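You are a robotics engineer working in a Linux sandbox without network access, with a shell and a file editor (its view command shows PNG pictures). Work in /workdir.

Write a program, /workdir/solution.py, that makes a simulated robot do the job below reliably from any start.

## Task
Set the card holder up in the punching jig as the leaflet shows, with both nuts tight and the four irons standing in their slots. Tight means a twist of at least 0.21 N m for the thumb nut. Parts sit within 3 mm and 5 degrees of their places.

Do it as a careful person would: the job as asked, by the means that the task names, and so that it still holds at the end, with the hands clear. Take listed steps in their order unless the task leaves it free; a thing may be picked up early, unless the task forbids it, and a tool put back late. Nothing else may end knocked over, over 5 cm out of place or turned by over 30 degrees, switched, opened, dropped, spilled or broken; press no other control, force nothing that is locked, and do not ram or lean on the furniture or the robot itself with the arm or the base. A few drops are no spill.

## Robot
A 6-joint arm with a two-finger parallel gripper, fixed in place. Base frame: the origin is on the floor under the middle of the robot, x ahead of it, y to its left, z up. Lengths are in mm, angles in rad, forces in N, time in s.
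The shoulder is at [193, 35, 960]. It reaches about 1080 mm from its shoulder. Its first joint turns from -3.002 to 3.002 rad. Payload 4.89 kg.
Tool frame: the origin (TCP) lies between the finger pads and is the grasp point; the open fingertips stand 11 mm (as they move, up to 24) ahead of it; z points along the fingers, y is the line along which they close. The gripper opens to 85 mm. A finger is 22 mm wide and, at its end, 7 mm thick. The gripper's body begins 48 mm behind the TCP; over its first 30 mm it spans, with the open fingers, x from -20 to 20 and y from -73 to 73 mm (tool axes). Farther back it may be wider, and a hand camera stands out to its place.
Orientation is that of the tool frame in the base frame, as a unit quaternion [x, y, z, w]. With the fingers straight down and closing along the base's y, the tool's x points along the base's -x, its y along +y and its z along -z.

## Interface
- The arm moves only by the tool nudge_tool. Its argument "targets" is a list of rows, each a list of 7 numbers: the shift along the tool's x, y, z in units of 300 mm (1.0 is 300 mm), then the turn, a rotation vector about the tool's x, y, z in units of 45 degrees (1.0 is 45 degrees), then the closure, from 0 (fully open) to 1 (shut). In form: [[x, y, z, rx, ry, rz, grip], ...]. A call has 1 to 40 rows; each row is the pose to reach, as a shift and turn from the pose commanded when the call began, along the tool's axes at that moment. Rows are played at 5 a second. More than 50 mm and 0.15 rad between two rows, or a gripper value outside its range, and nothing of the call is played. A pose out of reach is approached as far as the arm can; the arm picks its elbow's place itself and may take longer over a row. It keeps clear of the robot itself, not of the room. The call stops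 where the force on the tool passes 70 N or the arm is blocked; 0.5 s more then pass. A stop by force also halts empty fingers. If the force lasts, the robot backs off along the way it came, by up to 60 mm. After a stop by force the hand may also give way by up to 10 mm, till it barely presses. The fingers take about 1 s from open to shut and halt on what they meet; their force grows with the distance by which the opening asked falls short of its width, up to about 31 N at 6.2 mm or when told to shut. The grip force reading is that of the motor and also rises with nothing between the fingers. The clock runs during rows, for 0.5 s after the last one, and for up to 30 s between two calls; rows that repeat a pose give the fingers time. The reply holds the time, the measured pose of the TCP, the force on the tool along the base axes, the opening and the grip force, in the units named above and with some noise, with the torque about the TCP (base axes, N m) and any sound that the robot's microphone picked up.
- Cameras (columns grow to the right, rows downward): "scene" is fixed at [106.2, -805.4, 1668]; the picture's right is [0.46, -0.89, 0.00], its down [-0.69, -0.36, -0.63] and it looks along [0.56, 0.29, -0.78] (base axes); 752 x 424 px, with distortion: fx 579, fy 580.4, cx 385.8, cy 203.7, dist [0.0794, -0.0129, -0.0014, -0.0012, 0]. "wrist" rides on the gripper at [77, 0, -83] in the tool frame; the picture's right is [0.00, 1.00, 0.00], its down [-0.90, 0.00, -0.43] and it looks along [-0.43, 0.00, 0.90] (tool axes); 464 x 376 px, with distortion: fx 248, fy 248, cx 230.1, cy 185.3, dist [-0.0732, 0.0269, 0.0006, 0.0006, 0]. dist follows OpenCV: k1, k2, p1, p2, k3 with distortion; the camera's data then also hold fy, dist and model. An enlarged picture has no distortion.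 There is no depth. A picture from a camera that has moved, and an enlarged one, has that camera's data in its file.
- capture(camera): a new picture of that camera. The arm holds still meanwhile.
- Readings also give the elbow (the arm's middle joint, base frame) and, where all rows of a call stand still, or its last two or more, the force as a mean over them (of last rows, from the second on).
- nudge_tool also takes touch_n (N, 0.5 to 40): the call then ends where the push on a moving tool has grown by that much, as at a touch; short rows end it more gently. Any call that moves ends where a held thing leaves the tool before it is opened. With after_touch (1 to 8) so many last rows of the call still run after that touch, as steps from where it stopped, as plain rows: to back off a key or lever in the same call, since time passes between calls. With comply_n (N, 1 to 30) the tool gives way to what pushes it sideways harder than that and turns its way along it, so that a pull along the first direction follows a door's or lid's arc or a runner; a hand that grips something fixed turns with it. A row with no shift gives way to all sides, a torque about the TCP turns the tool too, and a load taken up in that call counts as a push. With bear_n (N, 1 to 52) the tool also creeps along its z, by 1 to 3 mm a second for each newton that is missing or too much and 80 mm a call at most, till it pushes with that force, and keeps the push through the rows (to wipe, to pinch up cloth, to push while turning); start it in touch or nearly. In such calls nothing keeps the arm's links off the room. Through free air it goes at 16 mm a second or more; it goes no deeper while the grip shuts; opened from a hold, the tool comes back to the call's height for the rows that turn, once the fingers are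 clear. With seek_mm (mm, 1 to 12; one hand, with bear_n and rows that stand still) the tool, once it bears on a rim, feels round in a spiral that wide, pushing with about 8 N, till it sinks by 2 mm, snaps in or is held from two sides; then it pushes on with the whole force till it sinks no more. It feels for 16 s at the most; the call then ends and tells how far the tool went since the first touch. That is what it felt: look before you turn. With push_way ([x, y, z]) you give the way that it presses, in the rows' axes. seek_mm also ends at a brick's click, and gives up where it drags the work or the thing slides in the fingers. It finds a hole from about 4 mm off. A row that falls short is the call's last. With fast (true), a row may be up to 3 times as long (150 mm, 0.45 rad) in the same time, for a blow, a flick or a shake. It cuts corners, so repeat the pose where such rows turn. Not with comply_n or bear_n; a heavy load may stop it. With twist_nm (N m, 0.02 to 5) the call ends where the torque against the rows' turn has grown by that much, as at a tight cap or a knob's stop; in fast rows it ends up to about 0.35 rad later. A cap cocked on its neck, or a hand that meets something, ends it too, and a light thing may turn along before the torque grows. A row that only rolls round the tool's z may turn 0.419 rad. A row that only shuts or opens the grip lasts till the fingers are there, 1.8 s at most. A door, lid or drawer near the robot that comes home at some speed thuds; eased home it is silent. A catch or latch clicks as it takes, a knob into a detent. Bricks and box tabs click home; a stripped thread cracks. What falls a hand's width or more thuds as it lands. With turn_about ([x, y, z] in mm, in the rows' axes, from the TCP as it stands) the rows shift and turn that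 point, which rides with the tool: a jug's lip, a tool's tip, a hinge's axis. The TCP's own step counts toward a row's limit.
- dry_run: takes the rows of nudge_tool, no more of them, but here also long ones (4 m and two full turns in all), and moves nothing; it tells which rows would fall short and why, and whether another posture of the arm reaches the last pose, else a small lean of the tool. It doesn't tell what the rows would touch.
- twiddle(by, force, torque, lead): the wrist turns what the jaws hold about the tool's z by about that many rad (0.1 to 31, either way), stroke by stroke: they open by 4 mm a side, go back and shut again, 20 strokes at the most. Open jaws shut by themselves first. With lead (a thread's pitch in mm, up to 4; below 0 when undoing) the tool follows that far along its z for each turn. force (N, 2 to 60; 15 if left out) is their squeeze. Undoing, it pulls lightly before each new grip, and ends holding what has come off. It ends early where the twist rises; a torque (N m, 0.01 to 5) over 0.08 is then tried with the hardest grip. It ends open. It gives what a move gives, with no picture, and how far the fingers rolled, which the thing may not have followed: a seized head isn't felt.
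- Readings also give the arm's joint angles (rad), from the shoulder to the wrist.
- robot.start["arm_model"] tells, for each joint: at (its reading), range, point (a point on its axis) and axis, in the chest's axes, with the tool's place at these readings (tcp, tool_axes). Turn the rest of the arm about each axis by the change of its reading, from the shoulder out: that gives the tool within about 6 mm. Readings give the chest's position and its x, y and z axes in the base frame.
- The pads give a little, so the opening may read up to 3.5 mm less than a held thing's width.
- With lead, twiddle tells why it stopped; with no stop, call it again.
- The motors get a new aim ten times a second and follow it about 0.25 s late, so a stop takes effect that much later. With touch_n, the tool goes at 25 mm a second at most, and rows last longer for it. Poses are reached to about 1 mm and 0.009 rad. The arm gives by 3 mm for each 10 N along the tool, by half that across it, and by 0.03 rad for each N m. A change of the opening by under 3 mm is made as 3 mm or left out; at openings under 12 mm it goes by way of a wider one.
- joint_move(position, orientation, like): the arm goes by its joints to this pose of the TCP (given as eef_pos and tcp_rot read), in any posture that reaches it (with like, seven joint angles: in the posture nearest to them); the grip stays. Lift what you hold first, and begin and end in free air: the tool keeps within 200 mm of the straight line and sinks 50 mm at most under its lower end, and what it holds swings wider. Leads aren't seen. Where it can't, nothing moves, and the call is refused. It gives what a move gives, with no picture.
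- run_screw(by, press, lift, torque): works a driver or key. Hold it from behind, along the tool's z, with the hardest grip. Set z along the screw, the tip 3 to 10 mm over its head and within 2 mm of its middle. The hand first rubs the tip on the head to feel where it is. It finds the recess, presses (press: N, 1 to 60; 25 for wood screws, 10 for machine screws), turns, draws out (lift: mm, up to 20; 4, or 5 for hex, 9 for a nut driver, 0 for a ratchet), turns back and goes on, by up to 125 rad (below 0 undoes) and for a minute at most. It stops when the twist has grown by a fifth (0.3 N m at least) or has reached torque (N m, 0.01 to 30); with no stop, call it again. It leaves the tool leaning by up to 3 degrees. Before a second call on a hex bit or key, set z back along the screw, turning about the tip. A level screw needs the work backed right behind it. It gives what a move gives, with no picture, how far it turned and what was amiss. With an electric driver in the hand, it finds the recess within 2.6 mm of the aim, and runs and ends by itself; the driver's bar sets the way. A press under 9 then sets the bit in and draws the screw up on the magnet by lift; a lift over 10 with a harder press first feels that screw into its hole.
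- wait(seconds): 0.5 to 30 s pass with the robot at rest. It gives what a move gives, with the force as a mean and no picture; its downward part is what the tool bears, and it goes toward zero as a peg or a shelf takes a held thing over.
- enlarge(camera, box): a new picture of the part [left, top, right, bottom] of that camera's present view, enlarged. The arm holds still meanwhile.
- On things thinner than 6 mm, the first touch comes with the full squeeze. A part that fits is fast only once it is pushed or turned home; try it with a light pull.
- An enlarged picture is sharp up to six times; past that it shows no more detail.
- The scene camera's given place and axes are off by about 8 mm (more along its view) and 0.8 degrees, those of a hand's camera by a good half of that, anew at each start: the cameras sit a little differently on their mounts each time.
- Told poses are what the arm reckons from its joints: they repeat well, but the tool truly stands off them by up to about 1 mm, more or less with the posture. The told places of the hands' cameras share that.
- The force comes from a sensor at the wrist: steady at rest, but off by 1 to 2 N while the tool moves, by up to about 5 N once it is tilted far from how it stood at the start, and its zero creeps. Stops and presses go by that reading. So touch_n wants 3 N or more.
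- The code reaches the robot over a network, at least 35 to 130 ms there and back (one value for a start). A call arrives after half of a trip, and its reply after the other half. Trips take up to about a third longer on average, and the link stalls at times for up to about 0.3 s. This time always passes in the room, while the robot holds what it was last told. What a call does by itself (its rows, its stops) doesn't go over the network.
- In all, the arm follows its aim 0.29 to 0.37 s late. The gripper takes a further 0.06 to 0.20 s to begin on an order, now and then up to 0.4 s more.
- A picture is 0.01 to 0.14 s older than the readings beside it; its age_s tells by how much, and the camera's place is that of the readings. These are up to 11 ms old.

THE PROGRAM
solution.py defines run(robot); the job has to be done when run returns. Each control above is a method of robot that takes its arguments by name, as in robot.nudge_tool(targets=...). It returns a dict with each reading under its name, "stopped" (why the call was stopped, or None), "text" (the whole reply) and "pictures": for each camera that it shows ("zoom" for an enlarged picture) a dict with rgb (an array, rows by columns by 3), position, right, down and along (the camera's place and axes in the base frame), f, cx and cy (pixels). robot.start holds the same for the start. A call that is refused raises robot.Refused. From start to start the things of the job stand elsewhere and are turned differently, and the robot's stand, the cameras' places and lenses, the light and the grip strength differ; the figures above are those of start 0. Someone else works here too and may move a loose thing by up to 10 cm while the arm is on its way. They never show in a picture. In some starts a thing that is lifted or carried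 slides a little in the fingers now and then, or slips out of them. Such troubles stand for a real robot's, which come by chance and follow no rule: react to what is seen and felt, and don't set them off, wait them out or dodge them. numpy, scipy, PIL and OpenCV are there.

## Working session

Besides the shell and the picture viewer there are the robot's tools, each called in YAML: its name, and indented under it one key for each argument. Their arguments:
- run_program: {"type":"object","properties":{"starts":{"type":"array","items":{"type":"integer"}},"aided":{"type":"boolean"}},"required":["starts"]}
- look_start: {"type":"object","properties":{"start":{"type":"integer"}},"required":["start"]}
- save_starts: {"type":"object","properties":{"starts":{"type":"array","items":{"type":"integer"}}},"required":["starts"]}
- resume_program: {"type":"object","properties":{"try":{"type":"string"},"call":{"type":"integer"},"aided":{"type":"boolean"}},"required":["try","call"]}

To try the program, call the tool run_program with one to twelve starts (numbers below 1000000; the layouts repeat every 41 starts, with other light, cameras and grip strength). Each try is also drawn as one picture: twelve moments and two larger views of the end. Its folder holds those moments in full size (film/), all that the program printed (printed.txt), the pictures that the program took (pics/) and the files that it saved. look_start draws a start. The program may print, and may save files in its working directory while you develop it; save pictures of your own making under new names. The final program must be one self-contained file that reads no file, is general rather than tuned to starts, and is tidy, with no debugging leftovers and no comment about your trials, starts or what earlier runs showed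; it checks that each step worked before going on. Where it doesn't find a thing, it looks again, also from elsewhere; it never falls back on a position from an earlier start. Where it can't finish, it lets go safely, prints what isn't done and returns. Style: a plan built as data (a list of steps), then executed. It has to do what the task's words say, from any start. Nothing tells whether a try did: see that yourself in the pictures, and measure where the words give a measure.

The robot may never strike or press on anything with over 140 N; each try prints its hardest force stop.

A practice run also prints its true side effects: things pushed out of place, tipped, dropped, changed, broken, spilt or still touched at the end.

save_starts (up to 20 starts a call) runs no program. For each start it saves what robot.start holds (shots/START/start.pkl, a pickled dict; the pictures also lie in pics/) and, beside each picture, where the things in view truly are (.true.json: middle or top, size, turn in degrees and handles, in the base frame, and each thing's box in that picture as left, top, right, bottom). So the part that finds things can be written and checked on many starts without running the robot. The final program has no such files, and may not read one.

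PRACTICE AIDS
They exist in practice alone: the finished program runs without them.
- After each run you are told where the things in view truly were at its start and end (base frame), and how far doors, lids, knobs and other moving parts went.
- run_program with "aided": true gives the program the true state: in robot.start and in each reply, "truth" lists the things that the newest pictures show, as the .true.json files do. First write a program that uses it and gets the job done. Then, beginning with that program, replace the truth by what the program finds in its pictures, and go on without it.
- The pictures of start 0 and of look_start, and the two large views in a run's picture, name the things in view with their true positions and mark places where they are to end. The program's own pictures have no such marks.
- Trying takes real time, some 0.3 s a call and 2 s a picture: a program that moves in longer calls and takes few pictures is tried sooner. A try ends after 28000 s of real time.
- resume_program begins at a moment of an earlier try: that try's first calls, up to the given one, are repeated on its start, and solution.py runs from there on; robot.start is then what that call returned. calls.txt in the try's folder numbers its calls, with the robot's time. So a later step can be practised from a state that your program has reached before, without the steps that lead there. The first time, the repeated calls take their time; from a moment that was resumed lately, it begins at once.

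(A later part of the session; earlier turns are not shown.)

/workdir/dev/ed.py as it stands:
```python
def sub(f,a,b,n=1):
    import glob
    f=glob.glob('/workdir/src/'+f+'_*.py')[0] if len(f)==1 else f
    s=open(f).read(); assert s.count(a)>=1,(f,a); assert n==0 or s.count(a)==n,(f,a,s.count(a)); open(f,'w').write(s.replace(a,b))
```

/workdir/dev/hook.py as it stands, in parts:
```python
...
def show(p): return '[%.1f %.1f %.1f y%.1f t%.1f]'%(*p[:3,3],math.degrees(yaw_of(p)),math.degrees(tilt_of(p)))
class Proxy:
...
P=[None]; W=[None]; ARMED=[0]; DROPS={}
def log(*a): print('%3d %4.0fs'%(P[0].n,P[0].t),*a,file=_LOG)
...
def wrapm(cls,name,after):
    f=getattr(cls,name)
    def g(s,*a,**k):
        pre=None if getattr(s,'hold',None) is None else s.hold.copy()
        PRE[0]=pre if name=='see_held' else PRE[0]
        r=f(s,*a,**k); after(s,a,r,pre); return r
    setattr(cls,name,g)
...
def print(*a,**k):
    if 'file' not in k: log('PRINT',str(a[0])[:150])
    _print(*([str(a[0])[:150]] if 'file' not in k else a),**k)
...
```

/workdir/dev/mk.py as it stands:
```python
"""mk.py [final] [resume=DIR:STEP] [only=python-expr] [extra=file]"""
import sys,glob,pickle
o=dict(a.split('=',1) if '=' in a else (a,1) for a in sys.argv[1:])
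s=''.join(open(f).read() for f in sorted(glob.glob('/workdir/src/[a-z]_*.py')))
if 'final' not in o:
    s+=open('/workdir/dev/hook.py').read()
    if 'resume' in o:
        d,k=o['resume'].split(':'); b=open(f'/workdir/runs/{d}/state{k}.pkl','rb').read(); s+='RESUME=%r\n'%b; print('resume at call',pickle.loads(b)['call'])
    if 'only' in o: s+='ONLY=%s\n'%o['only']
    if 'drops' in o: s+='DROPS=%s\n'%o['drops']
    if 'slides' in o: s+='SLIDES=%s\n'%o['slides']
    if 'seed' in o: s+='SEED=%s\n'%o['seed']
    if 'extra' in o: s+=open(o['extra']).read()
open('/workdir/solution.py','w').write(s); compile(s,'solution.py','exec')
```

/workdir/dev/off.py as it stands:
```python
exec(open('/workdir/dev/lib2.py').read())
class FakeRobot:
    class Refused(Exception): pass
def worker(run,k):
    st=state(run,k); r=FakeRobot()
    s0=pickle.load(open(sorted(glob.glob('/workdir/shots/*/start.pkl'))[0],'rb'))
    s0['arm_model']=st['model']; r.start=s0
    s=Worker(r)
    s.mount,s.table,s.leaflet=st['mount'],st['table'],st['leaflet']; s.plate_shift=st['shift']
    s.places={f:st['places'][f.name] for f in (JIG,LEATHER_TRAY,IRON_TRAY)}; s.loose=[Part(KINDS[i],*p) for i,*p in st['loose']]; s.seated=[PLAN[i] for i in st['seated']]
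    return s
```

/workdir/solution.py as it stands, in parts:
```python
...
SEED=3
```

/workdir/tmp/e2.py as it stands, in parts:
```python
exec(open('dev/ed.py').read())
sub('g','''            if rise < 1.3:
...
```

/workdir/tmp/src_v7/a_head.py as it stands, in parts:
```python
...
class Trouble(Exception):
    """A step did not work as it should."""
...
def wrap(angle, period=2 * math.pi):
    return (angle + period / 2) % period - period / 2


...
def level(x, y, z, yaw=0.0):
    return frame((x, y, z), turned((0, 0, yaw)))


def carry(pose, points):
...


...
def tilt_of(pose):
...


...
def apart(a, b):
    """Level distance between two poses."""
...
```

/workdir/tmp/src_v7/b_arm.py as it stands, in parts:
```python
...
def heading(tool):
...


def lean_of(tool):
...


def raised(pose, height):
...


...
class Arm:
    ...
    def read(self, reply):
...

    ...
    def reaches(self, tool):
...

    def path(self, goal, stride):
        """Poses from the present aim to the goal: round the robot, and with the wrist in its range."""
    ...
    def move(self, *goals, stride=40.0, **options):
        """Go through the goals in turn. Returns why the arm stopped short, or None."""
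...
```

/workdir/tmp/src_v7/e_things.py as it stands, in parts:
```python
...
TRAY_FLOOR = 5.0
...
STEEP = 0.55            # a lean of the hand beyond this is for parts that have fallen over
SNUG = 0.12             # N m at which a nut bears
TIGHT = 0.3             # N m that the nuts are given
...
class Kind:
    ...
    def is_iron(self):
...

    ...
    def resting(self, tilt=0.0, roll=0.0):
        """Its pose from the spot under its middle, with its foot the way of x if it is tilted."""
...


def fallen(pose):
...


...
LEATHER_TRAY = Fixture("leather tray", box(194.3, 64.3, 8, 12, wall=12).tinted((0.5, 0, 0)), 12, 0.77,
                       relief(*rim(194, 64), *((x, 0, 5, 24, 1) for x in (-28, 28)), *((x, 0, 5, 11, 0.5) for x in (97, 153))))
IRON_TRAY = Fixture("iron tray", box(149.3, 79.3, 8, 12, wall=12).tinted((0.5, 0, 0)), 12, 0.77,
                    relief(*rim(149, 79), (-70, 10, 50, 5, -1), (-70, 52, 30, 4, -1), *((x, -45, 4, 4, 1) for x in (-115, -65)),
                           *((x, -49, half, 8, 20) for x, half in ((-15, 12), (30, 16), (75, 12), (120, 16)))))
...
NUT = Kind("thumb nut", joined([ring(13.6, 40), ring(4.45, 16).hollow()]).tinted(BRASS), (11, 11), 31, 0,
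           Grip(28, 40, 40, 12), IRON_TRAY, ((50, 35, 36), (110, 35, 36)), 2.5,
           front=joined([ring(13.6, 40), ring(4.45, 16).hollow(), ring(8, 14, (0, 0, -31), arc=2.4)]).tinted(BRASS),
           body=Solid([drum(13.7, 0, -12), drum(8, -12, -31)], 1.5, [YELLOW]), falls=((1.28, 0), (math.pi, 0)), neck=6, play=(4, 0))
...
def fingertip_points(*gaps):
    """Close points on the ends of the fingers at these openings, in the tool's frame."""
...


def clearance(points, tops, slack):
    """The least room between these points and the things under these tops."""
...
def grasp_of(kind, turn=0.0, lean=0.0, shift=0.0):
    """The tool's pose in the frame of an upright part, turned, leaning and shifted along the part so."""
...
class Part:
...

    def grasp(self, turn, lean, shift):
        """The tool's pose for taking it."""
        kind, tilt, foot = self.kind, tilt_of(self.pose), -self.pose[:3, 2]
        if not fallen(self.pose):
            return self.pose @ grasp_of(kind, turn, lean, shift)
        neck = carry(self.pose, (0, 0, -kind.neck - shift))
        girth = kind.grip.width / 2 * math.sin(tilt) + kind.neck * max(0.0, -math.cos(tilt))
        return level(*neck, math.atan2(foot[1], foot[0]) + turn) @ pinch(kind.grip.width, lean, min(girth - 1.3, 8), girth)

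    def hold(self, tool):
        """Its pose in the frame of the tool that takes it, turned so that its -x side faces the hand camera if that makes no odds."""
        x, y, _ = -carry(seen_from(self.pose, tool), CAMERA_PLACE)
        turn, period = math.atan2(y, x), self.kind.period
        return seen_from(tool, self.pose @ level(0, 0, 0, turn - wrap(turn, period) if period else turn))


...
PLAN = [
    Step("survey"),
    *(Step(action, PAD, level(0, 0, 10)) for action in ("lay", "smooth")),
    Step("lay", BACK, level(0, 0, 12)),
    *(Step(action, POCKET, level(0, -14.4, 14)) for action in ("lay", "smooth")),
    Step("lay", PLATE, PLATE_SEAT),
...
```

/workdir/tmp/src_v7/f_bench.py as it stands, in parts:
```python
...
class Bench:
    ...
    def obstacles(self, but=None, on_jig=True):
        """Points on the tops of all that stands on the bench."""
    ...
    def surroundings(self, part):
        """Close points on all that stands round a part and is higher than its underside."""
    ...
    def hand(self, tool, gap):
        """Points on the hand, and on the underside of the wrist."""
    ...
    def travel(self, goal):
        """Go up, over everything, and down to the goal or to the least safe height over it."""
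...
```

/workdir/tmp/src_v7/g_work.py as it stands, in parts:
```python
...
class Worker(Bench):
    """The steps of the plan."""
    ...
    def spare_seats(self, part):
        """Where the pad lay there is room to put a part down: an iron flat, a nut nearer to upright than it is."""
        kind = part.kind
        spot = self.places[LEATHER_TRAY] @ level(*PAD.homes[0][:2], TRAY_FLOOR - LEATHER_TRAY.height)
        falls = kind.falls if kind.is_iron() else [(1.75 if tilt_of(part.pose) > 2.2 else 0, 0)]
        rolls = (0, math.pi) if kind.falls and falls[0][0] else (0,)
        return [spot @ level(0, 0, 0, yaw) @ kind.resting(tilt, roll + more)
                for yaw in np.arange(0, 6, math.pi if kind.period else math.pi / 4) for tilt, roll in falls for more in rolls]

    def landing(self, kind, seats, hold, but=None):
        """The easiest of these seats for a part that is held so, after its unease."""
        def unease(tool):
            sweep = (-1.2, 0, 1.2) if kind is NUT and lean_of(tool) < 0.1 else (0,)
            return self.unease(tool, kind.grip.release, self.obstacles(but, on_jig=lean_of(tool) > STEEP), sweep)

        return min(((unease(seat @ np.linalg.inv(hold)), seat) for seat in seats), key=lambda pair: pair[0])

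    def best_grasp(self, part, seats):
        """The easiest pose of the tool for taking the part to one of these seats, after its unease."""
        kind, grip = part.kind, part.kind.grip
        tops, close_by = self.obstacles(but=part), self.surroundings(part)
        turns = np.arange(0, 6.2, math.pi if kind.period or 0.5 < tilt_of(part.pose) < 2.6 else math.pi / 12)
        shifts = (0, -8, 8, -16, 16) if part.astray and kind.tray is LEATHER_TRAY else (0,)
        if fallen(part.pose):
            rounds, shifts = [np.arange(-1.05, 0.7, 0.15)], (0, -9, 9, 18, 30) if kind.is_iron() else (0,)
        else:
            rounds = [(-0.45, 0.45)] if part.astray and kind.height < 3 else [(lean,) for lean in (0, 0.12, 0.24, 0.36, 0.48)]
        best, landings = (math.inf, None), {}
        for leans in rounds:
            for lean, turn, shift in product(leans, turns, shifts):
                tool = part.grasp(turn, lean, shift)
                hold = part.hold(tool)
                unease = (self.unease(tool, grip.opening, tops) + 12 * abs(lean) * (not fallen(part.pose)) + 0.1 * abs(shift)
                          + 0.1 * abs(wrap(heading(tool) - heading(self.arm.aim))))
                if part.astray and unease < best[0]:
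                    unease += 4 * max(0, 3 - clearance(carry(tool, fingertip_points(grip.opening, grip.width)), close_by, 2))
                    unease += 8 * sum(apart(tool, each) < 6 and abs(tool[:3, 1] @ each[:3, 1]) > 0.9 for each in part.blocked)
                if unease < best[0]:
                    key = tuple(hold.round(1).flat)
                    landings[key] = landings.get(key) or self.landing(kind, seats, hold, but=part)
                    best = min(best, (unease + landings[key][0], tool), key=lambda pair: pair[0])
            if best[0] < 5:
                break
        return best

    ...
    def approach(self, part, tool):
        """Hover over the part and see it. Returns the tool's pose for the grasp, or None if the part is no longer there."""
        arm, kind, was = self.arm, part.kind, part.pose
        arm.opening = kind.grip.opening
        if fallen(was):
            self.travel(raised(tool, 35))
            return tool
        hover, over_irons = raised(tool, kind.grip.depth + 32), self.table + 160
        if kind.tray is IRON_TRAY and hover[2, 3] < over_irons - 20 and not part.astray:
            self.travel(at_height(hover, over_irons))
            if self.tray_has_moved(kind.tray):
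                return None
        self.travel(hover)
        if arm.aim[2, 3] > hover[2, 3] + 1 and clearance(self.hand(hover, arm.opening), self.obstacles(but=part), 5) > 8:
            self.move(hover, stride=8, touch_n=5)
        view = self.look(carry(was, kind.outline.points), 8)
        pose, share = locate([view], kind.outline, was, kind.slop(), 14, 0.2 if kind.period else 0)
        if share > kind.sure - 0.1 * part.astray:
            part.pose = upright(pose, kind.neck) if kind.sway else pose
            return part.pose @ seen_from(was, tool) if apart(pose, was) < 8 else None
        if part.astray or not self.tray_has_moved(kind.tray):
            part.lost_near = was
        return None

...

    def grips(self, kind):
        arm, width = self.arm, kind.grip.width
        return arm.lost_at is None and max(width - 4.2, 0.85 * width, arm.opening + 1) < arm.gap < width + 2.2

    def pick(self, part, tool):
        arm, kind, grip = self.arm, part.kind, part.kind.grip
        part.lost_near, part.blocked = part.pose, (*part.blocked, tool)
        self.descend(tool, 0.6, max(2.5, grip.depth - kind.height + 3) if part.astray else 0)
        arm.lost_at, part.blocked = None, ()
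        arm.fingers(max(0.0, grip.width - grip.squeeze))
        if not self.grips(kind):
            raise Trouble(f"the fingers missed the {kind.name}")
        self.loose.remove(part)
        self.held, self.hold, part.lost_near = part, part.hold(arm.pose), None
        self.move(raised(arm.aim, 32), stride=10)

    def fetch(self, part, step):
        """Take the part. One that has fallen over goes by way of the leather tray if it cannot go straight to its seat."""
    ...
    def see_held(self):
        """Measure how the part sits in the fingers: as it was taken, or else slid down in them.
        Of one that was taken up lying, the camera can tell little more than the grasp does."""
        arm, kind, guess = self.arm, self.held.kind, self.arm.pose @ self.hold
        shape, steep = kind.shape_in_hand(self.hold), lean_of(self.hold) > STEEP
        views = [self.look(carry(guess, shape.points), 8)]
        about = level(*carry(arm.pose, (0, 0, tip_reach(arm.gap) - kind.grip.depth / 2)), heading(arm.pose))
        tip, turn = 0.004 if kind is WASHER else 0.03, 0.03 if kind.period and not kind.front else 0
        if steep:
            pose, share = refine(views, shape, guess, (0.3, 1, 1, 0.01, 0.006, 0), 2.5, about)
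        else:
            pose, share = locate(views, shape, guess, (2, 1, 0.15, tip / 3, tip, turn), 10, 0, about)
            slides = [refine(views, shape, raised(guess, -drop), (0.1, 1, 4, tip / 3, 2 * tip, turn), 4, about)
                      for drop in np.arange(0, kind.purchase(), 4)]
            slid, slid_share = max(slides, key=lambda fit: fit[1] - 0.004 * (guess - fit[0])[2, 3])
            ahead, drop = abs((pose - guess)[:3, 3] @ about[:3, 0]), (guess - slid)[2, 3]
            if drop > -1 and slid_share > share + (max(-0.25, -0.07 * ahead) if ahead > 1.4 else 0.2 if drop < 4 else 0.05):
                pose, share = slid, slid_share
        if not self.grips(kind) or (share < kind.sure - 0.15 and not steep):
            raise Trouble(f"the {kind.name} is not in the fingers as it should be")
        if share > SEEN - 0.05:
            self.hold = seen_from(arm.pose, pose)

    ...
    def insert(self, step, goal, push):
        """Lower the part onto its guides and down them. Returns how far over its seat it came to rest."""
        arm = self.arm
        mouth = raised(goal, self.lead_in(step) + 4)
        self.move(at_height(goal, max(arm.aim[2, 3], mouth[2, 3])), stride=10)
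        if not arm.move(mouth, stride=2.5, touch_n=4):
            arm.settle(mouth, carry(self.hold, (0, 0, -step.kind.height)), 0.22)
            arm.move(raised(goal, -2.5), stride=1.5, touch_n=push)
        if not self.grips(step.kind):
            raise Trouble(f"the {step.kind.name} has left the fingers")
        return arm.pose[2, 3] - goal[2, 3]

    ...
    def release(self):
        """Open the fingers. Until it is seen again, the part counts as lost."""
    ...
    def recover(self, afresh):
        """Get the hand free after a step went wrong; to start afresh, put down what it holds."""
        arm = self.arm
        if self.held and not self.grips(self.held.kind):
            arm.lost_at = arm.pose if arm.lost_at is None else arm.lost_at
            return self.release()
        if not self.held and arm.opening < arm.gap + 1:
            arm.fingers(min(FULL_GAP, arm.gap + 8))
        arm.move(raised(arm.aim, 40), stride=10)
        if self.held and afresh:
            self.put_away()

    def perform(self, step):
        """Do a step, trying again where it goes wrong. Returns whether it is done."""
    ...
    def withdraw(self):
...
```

```bash
cd /workdir && cat dev/ed.py && cat > tmp/e1.py <<'E'
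exec(open('dev/ed.py').read())
sub('e','''    def grasp(self, turn, lean, shift):
        """The tool's pose for taking it."""
        kind, tilt, foot = self.kind, tilt_of(self.pose), -self.pose[:3, 2]
        if not fallen(self.pose):
            return self.pose @ grasp_of(kind, turn, lean, shift)
        neck = carry(self.pose, (0, 0, -kind.neck - shift))
''','''    def on_side(self):
        return fallen(self.pose) and tilt_of(self.pose) < 2.6

    def opening(self, tool):
        """Of the fingers on the way in. What lies on its side is wider any other way than square across."""
        return self.kind.grip.opening + ASKEW * (self.on_side() and abs(tool[:3, 1] @ self.pose[:3, 2]) > 0.2)

    def grasp(self, turn, lean, shift):
        """The tool's pose for taking it."""
        kind, tilt, foot = self.kind, tilt_of(self.pose), -self.pose[:3, 2]
        if not fallen(self.pose):
            return self.pose @ grasp_of(kind, turn, lean, shift)
        askew = self.on_side() and abs(math.sin(turn)) > 0.2
        neck = carry(self.pose, (0, 0, -kind.height / 2 if askew else -kind.neck - shift))
''')
sub('e','''        turn, period = math.atan2(y, x), self.kind.period
''','''        turn, period = math.atan2(y, x), math.pi if self.on_side() else self.kind.period
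''')
sub('e','''SNUG = 0.12 ''','''ASKEW = 11.0            # how much wider a lying nut may be than its head
SNUG = 0.12 ''')
sub('g','''        """Where the pad lay there is room to put a part down: an iron flat, a nut nearer to upright than it is."""
        kind = part.kind
''','''        """Where the pad lay there is room to put a part down: an iron flat, a nut nearer to upright or else as it lies."""
        kind, lie = part.kind, tilt_of(part.pose)
''')
sub('g','''        falls = kind.falls if kind.is_iron() else [(1.75 if tilt_of(part.pose) > 2.2 else 0, 0)]
        rolls = (0, math.pi) if kind.falls and falls[0][0] else (0,)
        return [spot @ level(0, 0, 0, yaw) @ kind.resting(tilt, roll + more)
                for yaw in np.arange(0, 6, math.pi if kind.period else math.pi / 4) for tilt, roll in falls for more in rolls]
''','''        falls = kind.falls if kind.is_iron() else [(1.75 if lie > 2.2 else 0, 0)] + [(lie, 0)] * fallen(part.pose)
        return [spot @ level(0, 0, 0, yaw) @ kind.resting(tilt, roll + more)
                for yaw in np.arange(0, 6, math.pi if kind.period else math.pi / 4)
                for tilt, roll in falls for more in ((0, math.pi) if tilt else (0,))]
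''')
sub('g','''        """The easiest of these seats for a part that is held so, after its unease."""
''','''        """The easiest and most upright of these seats for a part that is held so, after its unease."""
''')
sub('g','''        return min(((unease(seat @ np.linalg.inv(hold)), seat) for seat in seats), key=lambda pair: pair[0])
''','''        return min(((unease(seat @ np.linalg.inv(hold)) + 3 * tilt_of(seat), seat) for seat in seats), key=lambda pair: pair[0])
''')
sub('g','''        turns = np.arange(0, 6.2, math.pi if kind.period or 0.5 < tilt_of(part.pose) < 2.6 else math.pi / 12)
''','''        turns = np.arange(0, 6.2, math.pi if kind.period else math.pi / 6 if part.on_side() else math.pi / 12)
''')
sub('g','''                hold = part.hold(tool)
                unease = (self.unease(tool, grip.opening, tops) + 12''','''                hold, opening = part.hold(tool), part.opening(tool)
                unease = (self.unease(tool, opening, tops) + 12''')
sub('g','''fingertip_points(grip.opening, grip.width)), close_by, 2))
                    unease += 8 * sum(apart(tool, each) < 6 and abs(tool[:3, 1] @ each[:3, 1]) > 0.9 for each in part.blocked)
''','''fingertip_points(opening, grip.width)), close_by, 2))
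                    unease += sum(8 if tool[:3, 2] @ each[:3, 2] > 0.98 else 5
                                  for each in part.blocked if apart(tool, each) < 9 and abs(tool[:3, 1] @ each[:3, 1]) > 0.9)
''')
sub('g','''        arm.opening = kind.grip.opening
        if fallen(was):''','''        arm.opening = part.opening(tool)
        if fallen(was):''')
sub('g','''    def grips(self, kind):
        arm, width = self.arm, kind.grip.width
        return arm.lost_at is None and max(width - 4.2, 0.85 * width, arm.opening + 1) < arm.gap < width + 2.2
''','''    def grips(self, part):
        arm, width = self.arm, part.kind.grip.width
        widest = width + (ASKEW if part.kind is NUT and part.on_side() else 2.2)
        return arm.lost_at is None and max(width - 4.2, 0.85 * width, arm.opening + 1) < arm.gap < widest
''')
sub('g','''        if not self.grips(kind):
            raise Trouble(f"the fingers missed''','''        if not self.grips(part):
            raise Trouble(f"the fingers missed''')
sub('g','if not self.grips(kind) or (share','if not self.grips(self.held) or (share')
sub('g','if not self.grips(step.kind):','if not self.grips(self.held):')
sub('g','not self.grips(self.held.kind):','not self.grips(self.held):')
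E
python3 tmp/e1.py && grep -n "grips(" src/*.py dev/hook.py
cat > dev/q3.py <<'E'
exec(open('/workdir/dev/off.py').read())
runs=sorted(os.path.basename(r) for r in glob.glob('/workdir/runs/0[45]*_start*') if os.path.exists(r+'/state11.pkl') and os.path.basename(r)[:3] in ('051','052'))
rng=np.random.default_rng(0); res=[]
for run in runs:
    s=worker(run,11)
    part=[p for p in s.loose if p.kind is NUT][0]; tray=s.places[IRON_TRAY]
    for n in range(6):
        while True:
            x,y=rng.choice((50,110))+rng.normal(0,25),35+rng.normal(0,25)
            if abs(x)<130 and -25<y<62: break
        where=tray@level(x,y,TRAY_FLOOR-12,rng.uniform(0,6.28))
        if n>3: where=s.places[LEATHER_TRAY]@level(-125,0,TRAY_FLOOR-12,rng.uniform(0,6.28))
        part.pose=where@NUT.resting(math.pi if n in(3,5) else 1.28,0); part.astray=True
        spare=s.spare_seats(part); tops=s.obstacles(but=part); t=time.time()
        u,tool=s.best_grasp(part,spare); t=time.time()-t
        land,seat=s.landing(NUT,spare,part.hold(tool),part); lt=seat@np.linalg.inv(part.hold(tool))
        room=clearance(s.hand(tool,part.opening(tool)),tops,5); tips=clearance(carry(tool,fingertip_points(part.opening(tool),28)),s.surroundings(part),2)
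        res.append((n,room,tips,tilt_of(seat),part.opening(tool),lean_of(tool),lean_of(lt),u,t))
        print(run[-3:],'n%d room %.1f tips %.1f seat %.2f open %d lean %.2f->%.2f unease %.1f  %.1fs'%res[-1],flush=True) if room<4 or tips<1 or (n>3 and tilt_of(seat)>tilt_of(part.pose)-.2) else 0
res=np.array(res); a=res[res[:,0]<3]
print('room<2',(a[:,1]<2).mean(),'as lies',(a[:,3]>1).mean(),'askew',(a[:,4]>45).mean(),'time',res[:,-1].mean(),res[:,-1].max())
E
time python3 dev/q3.py
```

```text
def sub(f,a,b,n=1):
    import glob
    f=glob.glob('/workdir/src/'+f+'_*.py')[0] if len(f)==1 else f
    s=open(f).read(); assert s.count(a)>=1,(f,a); assert n==0 or s.count(a)==n,(f,a,s.count(a)); open(f,'w').write(s.replace(a,b))
src/g_work.py:115:    def grips(self, part):
src/g_work.py:126:        if not self.grips(part):
src/g_work.py:172:        if not self.grips(self.held) or (share < kind.sure - 0.15 and not steep):
src/g_work.py:206:        if not self.grips(self.held):
src/g_work.py:370:        if self.held and not self.grips(self.held):
166 n3 room 3.9 tips 2.6 seat 3.14 open 40 lean 0.15->0.15 unease 18.3  1.2s
170 n2 room 2.7 tips 2.5 seat 1.28 open 51 lean 0.30->0.30 unease 13.2  1.1s
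179 n0 room 3.0 tips -0.2 seat 1.28 open 40 lean 0.15->0.15 unease 23.5  1.3s
179 n3 room -2.6 tips -0.5 seat 1.75 open 40 lean 0.60->0.79 unease 31.5  0.7s
228 n1 room 1.5 tips 15.9 seat 1.28 open 51 lean 0.30->0.30 unease 11.9  0.5s
room<2 0.023809523809523808 as lies 0.9285714285714286 askew 0.7619047619047619 time 1.352686467624846 4.39953351020813
real	1m57.233s
user	1m35.624s
sys	0m21.740s
```

```bash
cd /workdir && cat > tmp/e2.py <<'E'
exec(open('dev/ed.py').read())
sub('g','+ 3 * tilt_of(seat), seat)','+ 5 * tilt_of(seat), seat)')
sub('g','''                unease = (self.unease(tool, opening, tops) + 12 * abs(lean) * (not fallen(part.pose)) + 0.1 * abs(shift)
                          + 0.1 * abs(wrap(heading(tool) - heading(self.arm.aim))))
                if part.astray and unease < best[0]:
                    unease += 4 * max(0, 3 - clearance(carry(tool, fingertip_points(opening, grip.width)), close_by, 2))
''','''                unease = (self.unease(tool, opening, tops) + 12 * abs(lean) * (not fallen(part.pose)) + 0.1 * abs(shift)
                          + 0.2 * (opening - grip.opening) + 0.1 * abs(wrap(heading(tool) - heading(self.arm.aim))))
                if part.astray and unease < best[0]:
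                    unease += 4 * max(0, 3 - clearance(carry(tool, fingertip_points(opening, grip.width)), close_by, 2))
                    unease += 2 * max(0, 3 - clearance(self.hand(tool, opening), tops, 5))
''')
E
python3 tmp/e2.py && time python3 dev/q3.py
```

```text
166 n3 room 3.9 tips 2.6 seat 3.14 open 40 lean 0.15->0.15 unease 24.6  1.7s
170 n2 room 2.7 tips 2.5 seat 1.28 open 51 lean 0.30->0.30 unease 18.6  1.7s
179 n0 room 3.0 tips -0.2 seat 1.28 open 40 lean 0.15->0.15 unease 26.1  0.9s
179 n3 room 3.6 tips -1.9 seat 3.14 open 40 lean 0.15->0.15 unease 41.9  0.9s
room<2 0.0 as lies 0.7619047619047619 askew 0.5 time 1.4135849929991222 3.814795732498169
real	2m2.923s
user	1m35.936s
sys	0m26.956s
```

```bash
cd /workdir && cat > dev/x_nut.py <<'E'

CYCLES=5
def run(robot):
    P[0]=Proxy(robot); s=Worker(P[0]); arm=s.arm
    rng=np.random.default_rng([SEED,int(abs(s.lens_tool[0,3]*10)),int(abs(P[0].start['pictures']['wrist']['f']*100))])
    s.perform(PLAN[0]); s.perform(PLAN[1]); step=PLAN[11]
    part=[p for p in s.loose if p.kind is NUT][1]
    for cycle in range(CYCLES+1):
        ok=False; t0=P[0].t
        for count in range(6):
            try:
                if not s.held: s.fetch(part,step)
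                s.see_held(); ok=True; break
            except s.setbacks as trouble:
                log('PRINT',str(trouble)[:100])
                with suppress(*s.setbacks): s.recover(afresh=count%2)
        log('PRINT CYCLE',cycle,'ok' if ok else 'FAILED','%.0fs'%(P[0].t-t0))
        if not ok or cycle==CYCLES: break
        tops=s.obstacles()
        for _ in range(300):
            x,y=rng.uniform(75,125),rng.uniform(5,45)
            pose=s.places[IRON_TRAY]@level(x,y,TRAY_FLOOR-12+rng.uniform(15,50),rng.uniform(0,6.28))@NUT.resting(rng.uniform(.3,.6),rng.uniform(0,6.28))
            tool=pose@np.linalg.inv(s.hold)
            if lean_of(tool)<.7 and abs(tool[2,1])<.3 and arm.reaches(raised(tool,90)) and clearance(s.hand(tool,50),tops,5)>10: break
        try:
            s.travel(tool); s.move(tool,stride=8,touch_n=5); log('DROP',show(arm.pose@s.hold))
        except s.setbacks as trouble: log('PRINT drop',str(trouble)[:100])
        arm.lost_at=arm.pose; s.release()
    s.withdraw(); log('END real %.0fs'%(time.time()-T0))
_bg=Worker.best_grasp
def bg(s,part,seats):
    r=_bg(s,part,seats)
    if fallen(part.pose) and len(seats)>2: log(' PRINT plan tilt %.2f -> %.2f open %d lean %.2f room %.1f'%(tilt_of(part.pose),tilt_of(s.landing(part.kind,seats,part.hold(r[1]),part)[1]),part.opening(r[1]),lean_of(r[1]),clearance(s.hand(r[1],part.opening(r[1])),s.obstacles(but=part),5)),'off-axis %.0f'%math.degrees(math.asin(min(1,abs(r[1][:3,1]@part.pose[:3,2])))))
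    return r
Worker.best_grasp=bg
wrapm(Worker,'pick',lambda s,a,r,p:log(' PRINT picked gap',s.arm.gap) if fallen(a[0].pose) else None)
E
python3 dev/mk.py extra=dev/x_nut.py seed=1
```

```text
(no output)
```

run_program:
  starts: [228,247,250,254,258,262]
  aided: true

```text
start 228: the program crashed; ended at 149 s after 94 calls; force stops 0; side effects: none; picture: runs/053_start228/film.png
truly, at the start (base frame, mm): punching jig middle [820.0, -313.0, 775.0], turned 157.0 degrees; punching pad middle [750.0, 147.0, 760.0], turned -95.0 degrees; tan back panel middle [735.0, 23.0, 764.0], turned -99.0 degrees; brown pocket panel middle [720.0, -101.0, 764.0], turned -94.0 degrees; clear guide plate middle [715.0, -513.0, 779.0], turned -93.0 degrees; fibre washer middle [643.0, -463.0, 765.0], turned -93.0 degrees; fibre washer middle [640.0, -513.0, 765.0], turned -93.0 degrees; narrow stitching iron middle [628.0, -653.0, 807.0], turned -93.0 degrees; narrow stitching iron middle [633.0, -563.0, 807.0], turned -93.0 degrees; wide stitching iron middle [625.0, -698.0, 807.0], turned -93.0 degrees; wide stitching iron middle [630.0, -608.0, 807.0], turned -93.0 degrees; thumb nut middle [713.0, -633.0, 770.0], turned -93.0 degrees; thumb nut middle [710.0, -693.0, 770.0], turned -93.0 degrees
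truly, at the end (base frame, mm): punching jig middle [820.0, -313.0, 775.0], turned 157.0 degrees; punching pad middle [820.0, -313.0, 769.0], turned 157.0 degrees; clear guide plate middle [715.0, -513.0, 779.0], turned -93.0 degrees; fibre washer middle [643.0, -463.0, 765.0], turned -93.0 degrees; fibre washer middle [640.0, -513.0, 765.0], turned -93.0 degrees; narrow stitching iron middle [628.0, -653.0, 807.0], turned -93.0 degrees; narrow stitching iron middle [633.0, -563.0, 807.0], turned -93.0 degrees; wide stitching iron middle [625.0, -698.0, 807.0], turned -93.0 degrees; wide stitching iron middle [630.0, -608.0, 807.0], turned -93.0 degrees; thumb nut middle [713.0, -633.0, 770.0], turned -93.0 degrees; thumb nut middle [675.0, -648.0, 770.0], turned 178.0 degrees; iron tray middle [681.0, -581.0, 765.0], turned -93.0 degrees; punching leaflet middle [875.0, -707.0, 883.0], turned -102.0 degrees
lay the punching pad: the arm stopped: stopped in row 11: the held thing left the tool; the commanded pose is now the measured one
Traceback (most recent call last):
  File "solution.py", line 1760, in run
    arm.lost_at=arm.pose; s.release()
                          ~~~~~~~~~^^
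  File "solution.py", line 1430, in release
    self.move(raised(arm.aim, part.kind.grip.depth + 32), stride=15)
    ~~~~~~~~~^^^^^^^^^^^^^^^^^^^^^^^^^^^^^^^^^^^^^^^^^^^^^^^^^^^^^^^
  File "solution.py", line 938, in move
    raise Trouble(f"the arm stopped: {why}")
<run_path>.Trouble: the arm stopped: it fell short

start 247: the program ran to its end; ended at 561 s after 350 calls; force stops 0; side effects: none; picture: runs/053_start247/film.png
truly, at the start (base frame, mm): punching jig middle [670.0, -310.0, 775.0], turned -90.0 degrees; punching pad middle [638.0, 118.0, 760.0], turned -88.0 degrees; tan back panel middle [637.0, -7.0, 764.0], turned -92.0 degrees; brown pocket panel middle [637.0, -132.0, 764.0], turned -87.0 degrees; clear guide plate middle [611.0, -510.0, 779.0], turned -89.0 degrees; fibre washer middle [536.0, -466.0, 765.0], turned -89.0 degrees; fibre washer middle [536.0, -516.0, 765.0], turned -89.0 degrees; narrow stitching iron middle [534.0, -656.0, 807.0], turned -89.0 degrees; narrow stitching iron middle [533.0, -566.0, 807.0], turned -89.0 degrees; wide stitching iron middle [534.0, -701.0, 807.0], turned -89.0 degrees; wide stitching iron middle [533.0, -611.0, 807.0], turned -89.0 degrees; thumb nut middle [617.0, -630.0, 770.0], turned -89.0 degrees; thumb nut middle [618.0, -690.0, 770.0], turned -89.0 degrees; leather tray middle [637.0, -7.0, 756.0], turned -90.0 degrees
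truly, at the end (base frame, mm): punching jig middle [670.0, -310.0, 775.0], turned -90.0 degrees; punching pad middle [670.0, -310.0, 769.0], turned -91.0 degrees; tan back panel middle [637.0, -7.0, 764.0], turned -92.0 degrees; brown pocket panel middle [637.0, -132.0, 764.0], turned -87.0 degrees; clear guide plate middle [611.0, -510.0, 779.0], turned -89.0 degrees; fibre washer middle [536.0, -466.0, 765.0], turned -89.0 degrees; fibre washer middle [536.0, -516.0, 765.0], turned -89.0 degrees; narrow stitching iron middle [534.0, -656.0, 807.0], turned -89.0 degrees; narrow stitching iron middle [533.0, -566.0, 807.0], turned -89.0 degrees; wide stitching iron middle [534.0, -701.0, 807.0], turned -89.0 degrees; wide stitching iron middle [533.0, -611.0, 807.0], turned -89.0 degrees; thumb nut middle [617.0, -630.0, 770.0], turned -89.0 degrees; thumb nut middle [634.0, 119.0, 770.0], turned 13.0 degrees; leather tray middle [637.0, -7.0, 756.0], turned -90.0 degrees; double-sided tape roll middle [891.0, 156.0, 758.0], turned -90.0 degrees; lining cloth middle [952.0, 44.0, 756.0], its own corners [[790.0, 226.0, 750.0], [761.0, 70.0, 750.0], [1022.0, -138.0, 751.0], [1117.0, 65.0, 756.0]], 100% lying open

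start 250: the program crashed; ended at 338 s after 208 calls; force stops 0; side effects: none; picture: runs/053_start250/film.png
truly, at the start (base frame, mm): punching jig middle [640.0, -359.0, 775.0], turned -8.0 degrees; punching pad middle [629.0, 50.0, 760.0], turned -85.0 degrees; tan back panel middle [635.0, -75.0, 764.0], turned -89.0 degrees; brown pocket panel middle [642.0, -200.0, 764.0], turned -84.0 degrees; clear guide plate middle [614.0, -593.0, 779.0], turned -91.0 degrees; fibre washer middle [540.0, -546.0, 765.0], turned -91.0 degrees; fibre washer middle [539.0, -596.0, 765.0], turned -91.0 degrees; narrow stitching iron middle [532.0, -736.0, 807.0], turned -91.0 degrees; narrow stitching iron middle [534.0, -646.0, 807.0], turned -91.0 degrees; wide stitching iron middle [531.0, -781.0, 807.0], turned -91.0 degrees; wide stitching iron middle [533.0, -691.0, 807.0], turned -91.0 degrees; thumb nut middle [616.0, -713.0, 770.0], turned -91.0 degrees; thumb nut middle [615.0, -773.0, 770.0], turned -91.0 degrees; iron tray middle [582.0, -662.0, 765.0], turned -91.0 degrees; leather tray middle [635.0, -75.0, 756.0], turned -87.0 degrees
truly, at the end (base frame, mm): punching jig middle [640.0, -359.0, 775.0], turned -8.0 degrees; punching pad middle [640.0, -358.0, 769.0], turned -9.0 degrees; tan back panel middle [635.0, -75.0, 764.0], turned -89.0 degrees; brown pocket panel middle [642.0, -200.0, 764.0], turned -84.0 degrees; clear guide plate middle [614.0, -593.0, 779.0], turned -91.0 degrees; fibre washer middle [540.0, -546.0, 765.0], turned -91.0 degrees; fibre washer middle [539.0, -596.0, 765.0], turned -91.0 degrees; narrow stitching iron middle [532.0, -736.0, 807.0], turned -91.0 degrees; narrow stitching iron middle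 [534.0, -646.0, 807.0], turned -91.0 degrees; wide stitching iron middle [531.0, -781.0, 807.0], turned -91.0 degrees; wide stitching iron middle [533.0, -691.0, 807.0], turned -91.0 degrees; thumb nut middle [615.0, -712.0, 770.0], turned -91.0 degrees; thumb nut middle [614.0, -784.0, 767.0], turned 48.0 degrees; iron tray middle [582.0, -662.0, 765.0], turned -91.0 degrees; punching leaflet middle [775.0, -757.0, 883.0], turned -102.0 degrees
Traceback (most recent call last):
  File "solution.py", line 1760, in run
    arm.lost_at=arm.pose; s.release()
                          ~~~~~~~~~^^
  File "solution.py", line 1430, in release
    self.move(raised(arm.aim, part.kind.grip.depth + 32), stride=15)
    ~~~~~~~~~^^^^^^^^^^^^^^^^^^^^^^^^^^^^^^^^^^^^^^^^^^^^^^^^^^^^^^^
  File "solution.py", line 938, in move
    raise Trouble(f"the arm stopped: {why}")
<run_path>.Trouble: the arm stopped: it fell short

start 254: the program ran to its end; ended at 673 s after 407 calls; force stops 0; side effects: none; picture: runs/053_start254/film.png
truly, at the start (base frame, mm): punching jig middle [221.0, 693.0, 775.0], turned 9.0 degrees; punching pad middle [-231.0, 655.0, 760.0], turned -9.0 degrees; tan back panel middle [-108.0, 631.0, 764.0], turned -13.0 degrees; brown pocket panel middle [14.0, 607.0, 764.0], turned -8.0 degrees; clear guide plate middle [410.0, 620.0, 779.0], turned 0.0 degrees; fibre washer middle [365.0, 545.0, 765.0], turned 0.0 degrees; fibre washer middle [415.0, 545.0, 765.0], turned 0.0 degrees; narrow stitching iron middle [555.0, 541.0, 807.0], turned 0.0 degrees; narrow stitching iron middle [465.0, 541.0, 807.0], turned 0.0 degrees; wide stitching iron middle [600.0, 541.0, 807.0], turned 0.0 degrees; wide stitching iron middle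 [510.0, 541.0, 807.0], turned 0.0 degrees; thumb nut middle [530.0, 625.0, 770.0], turned 0.0 degrees; thumb nut middle [590.0, 625.0, 770.0], turned 0.0 degrees
truly, at the end (base frame, mm): punching jig middle [221.0, 693.0, 775.0], turned 10.0 degrees; punching pad middle [221.0, 693.0, 769.0], turned -171.0 degrees; tan back panel middle [-108.0, 631.0, 764.0], turned -13.0 degrees; brown pocket panel middle [14.0, 607.0, 764.0], turned -8.0 degrees; clear guide plate middle [410.0, 620.0, 779.0], turned 0.0 degrees; fibre washer middle [365.0, 545.0, 765.0], turned 0.0 degrees; fibre washer middle [415.0, 545.0, 765.0], turned 0.0 degrees; narrow stitching iron middle [555.0, 541.0, 807.0], turned 0.0 degrees; narrow stitching iron middle [465.0, 541.0, 807.0], turned 0.0 degrees; wide stitching iron middle [600.0, 541.0, 807.0], turned 0.0 degrees; wide stitching iron middle [510.0, 541.0, 807.0], turned 0.0 degrees; thumb nut middle [529.0, 625.0, 770.0], turned -1.0 degrees; thumb nut middle [-231.0, 654.0, 770.0], turned -108.0 degrees; leather tray middle [-109.0, 631.0, 756.0], turned -11.0 degrees; double-sided tape roll middle [-256.0, 891.0, 758.0], turned 0.0 degrees; lining cloth middle [-144.0, 952.0, 756.0], its own corners [[-326.0, 790.0, 750.0], [-170.0, 761.0, 750.0], [38.0, 1022.0, 751.0], [-165.0, 1117.0, 756.0]], 100% lying open

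start 258: the program ran to its end; ended at 944 s after 580 calls; force stops 0; side effects: none; picture: runs/053_start258/film.png
truly, at the start (base frame, mm): punching jig middle [236.0, 622.0, 775.0], turned -81.0 degrees; punching pad middle [-223.0, 641.0, 760.0], turned 2.0 degrees; tan back panel middle [-98.0, 642.0, 764.0], turned -2.0 degrees; brown pocket panel middle [27.0, 643.0, 764.0], turned 3.0 degrees; clear guide plate middle [412.0, 625.0, 779.0], turned -4.0 degrees; fibre washer middle [361.0, 553.0, 765.0], turned -4.0 degrees; fibre washer middle [411.0, 550.0, 765.0], turned -4.0 degrees; narrow stitching iron middle [550.0, 535.0, 807.0], turned -4.0 degrees; narrow stitching iron middle [461.0, 542.0, 807.0], turned -4.0 degrees; wide stitching iron middle [595.0, 532.0, 807.0], turned -4.0 degrees; wide stitching iron middle [506.0, 539.0, 807.0], turned -4.0 degrees; thumb nut middle [532.0, 621.0, 770.0], turned -4.0 degrees; thumb nut middle [591.0, 617.0, 770.0], turned -4.0 degrees
truly, at the end (base frame, mm): punching jig middle [236.0, 622.0, 775.0], turned -81.0 degrees; punching pad middle [236.0, 621.0, 769.0], turned -81.0 degrees; tan back panel middle [-98.0, 642.0, 764.0], turned -2.0 degrees; brown pocket panel middle [27.0, 643.0, 764.0], turned 3.0 degrees; clear guide plate middle [411.0, 625.0, 779.0], turned -4.0 degrees; fibre washer middle [361.0, 553.0, 765.0], turned -4.0 degrees; fibre washer middle [411.0, 549.0, 765.0], turned -4.0 degrees; narrow stitching iron middle [550.0, 537.0, 807.0], turned -4.0 degrees; narrow stitching iron middle [460.0, 544.0, 807.0], turned -4.0 degrees; wide stitching iron middle [595.0, 532.0, 807.0], turned -4.0 degrees; wide stitching iron middle [505.0, 538.0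, 807.0], turned -4.0 degrees; thumb nut middle [531.0, 621.0, 770.0], turned -4.0 degrees; thumb nut middle [-223.0, 638.0, 770.0], turned 107.0 degrees; leather tray middle [-98.0, 642.0, 756.0], turned 0.0 degrees; double-sided tape roll middle [-256.0, 891.0, 758.0], turned 0.0 degrees; lining cloth middle [-144.0, 952.0, 756.0], its own corners [[-326.0, 790.0, 750.0], [-170.0, 761.0, 750.0], [38.0, 1022.0, 751.0], [-165.0, 1117.0, 756.0]], 100% lying open

start 262: the program ran to its end; ended at 495 s after 320 calls; force stops 0; side effects: none; picture: runs/053_start262/film.png
truly, at the start (base frame, mm): punching jig middle [693.0, 325.0, 775.0], turned -45.0 degrees; punching pad middle [305.0, 593.0, 760.0], turned -43.0 degrees; tan back panel middle [394.0, 505.0, 764.0], turned -47.0 degrees; brown pocket panel middle [482.0, 417.0, 764.0], turned -42.0 degrees; clear guide plate middle [798.0, 140.0, 779.0], turned -48.0 degrees; fibre washer middle [712.0, 124.0, 765.0], turned -48.0 degrees; fibre washer middle [746.0, 86.0, 765.0], turned -48.0 degrees; narrow stitching iron middle [836.0, -21.0, 807.0], turned -48.0 degrees; narrow stitching iron middle [776.0, 46.0, 807.0], turned -48.0 degrees; wide stitching iron middle [866.0, -54.0, 807.0], turned -48.0 degrees; wide stitching iron middle [806.0, 13.0, 807.0], turned -48.0 degrees; thumb nut middle [882.0, 54.0, 770.0], turned -48.0 degrees; thumb nut middle [922.0, 9.0, 770.0], turned -48.0 degrees; iron tray middle [823.0, 68.0, 765.0], turned -48.0 degrees
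truly, at the end (base frame, mm): punching jig middle [693.0, 325.0, 775.0], turned -45.0 degrees; punching pad middle [692.0, 326.0, 769.0], turned 135.0 degrees; tan back panel middle [394.0, 505.0, 764.0], turned -47.0 degrees; brown pocket panel middle [482.0, 417.0, 764.0], turned -42.0 degrees; clear guide plate middle [798.0, 140.0, 779.0], turned -48.0 degrees; fibre washer middle [712.0, 124.0, 765.0], turned -48.0 degrees; fibre washer middle [746.0, 86.0, 765.0], turned -48.0 degrees; narrow stitching iron middle [836.0, -21.0, 807.0], turned -48.0 degrees; narrow stitching iron middle [776.0, 46.0, 807.0], turned -48.0 degrees; wide stitching iron middle [866.0, -54.0, 807.0], turned -48.0 degrees; wide stitching iron middle [806.0, 13.0, 807.0], turned -48.0 degrees; thumb nut middle [882.0, 54.0, 770.0], turned -48.0 degrees; thumb nut middle [305.0, 591.0, 770.0], turned -126.0 degrees; leather tray middle [394.0, 505.0, 756.0], turned -45.0 degrees; double-sided tape roll middle [520.0, 811.0, 758.0], turned -45.0 degrees; lining cloth middle [642.0, 775.0, 756.0], its own corners [[399.0, 789.0, 750.0], [489.0, 658.0, 750.0], [820.0, 696.0, 751.0], [744.0, 907.0, 756.0]], 100% lying open
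```

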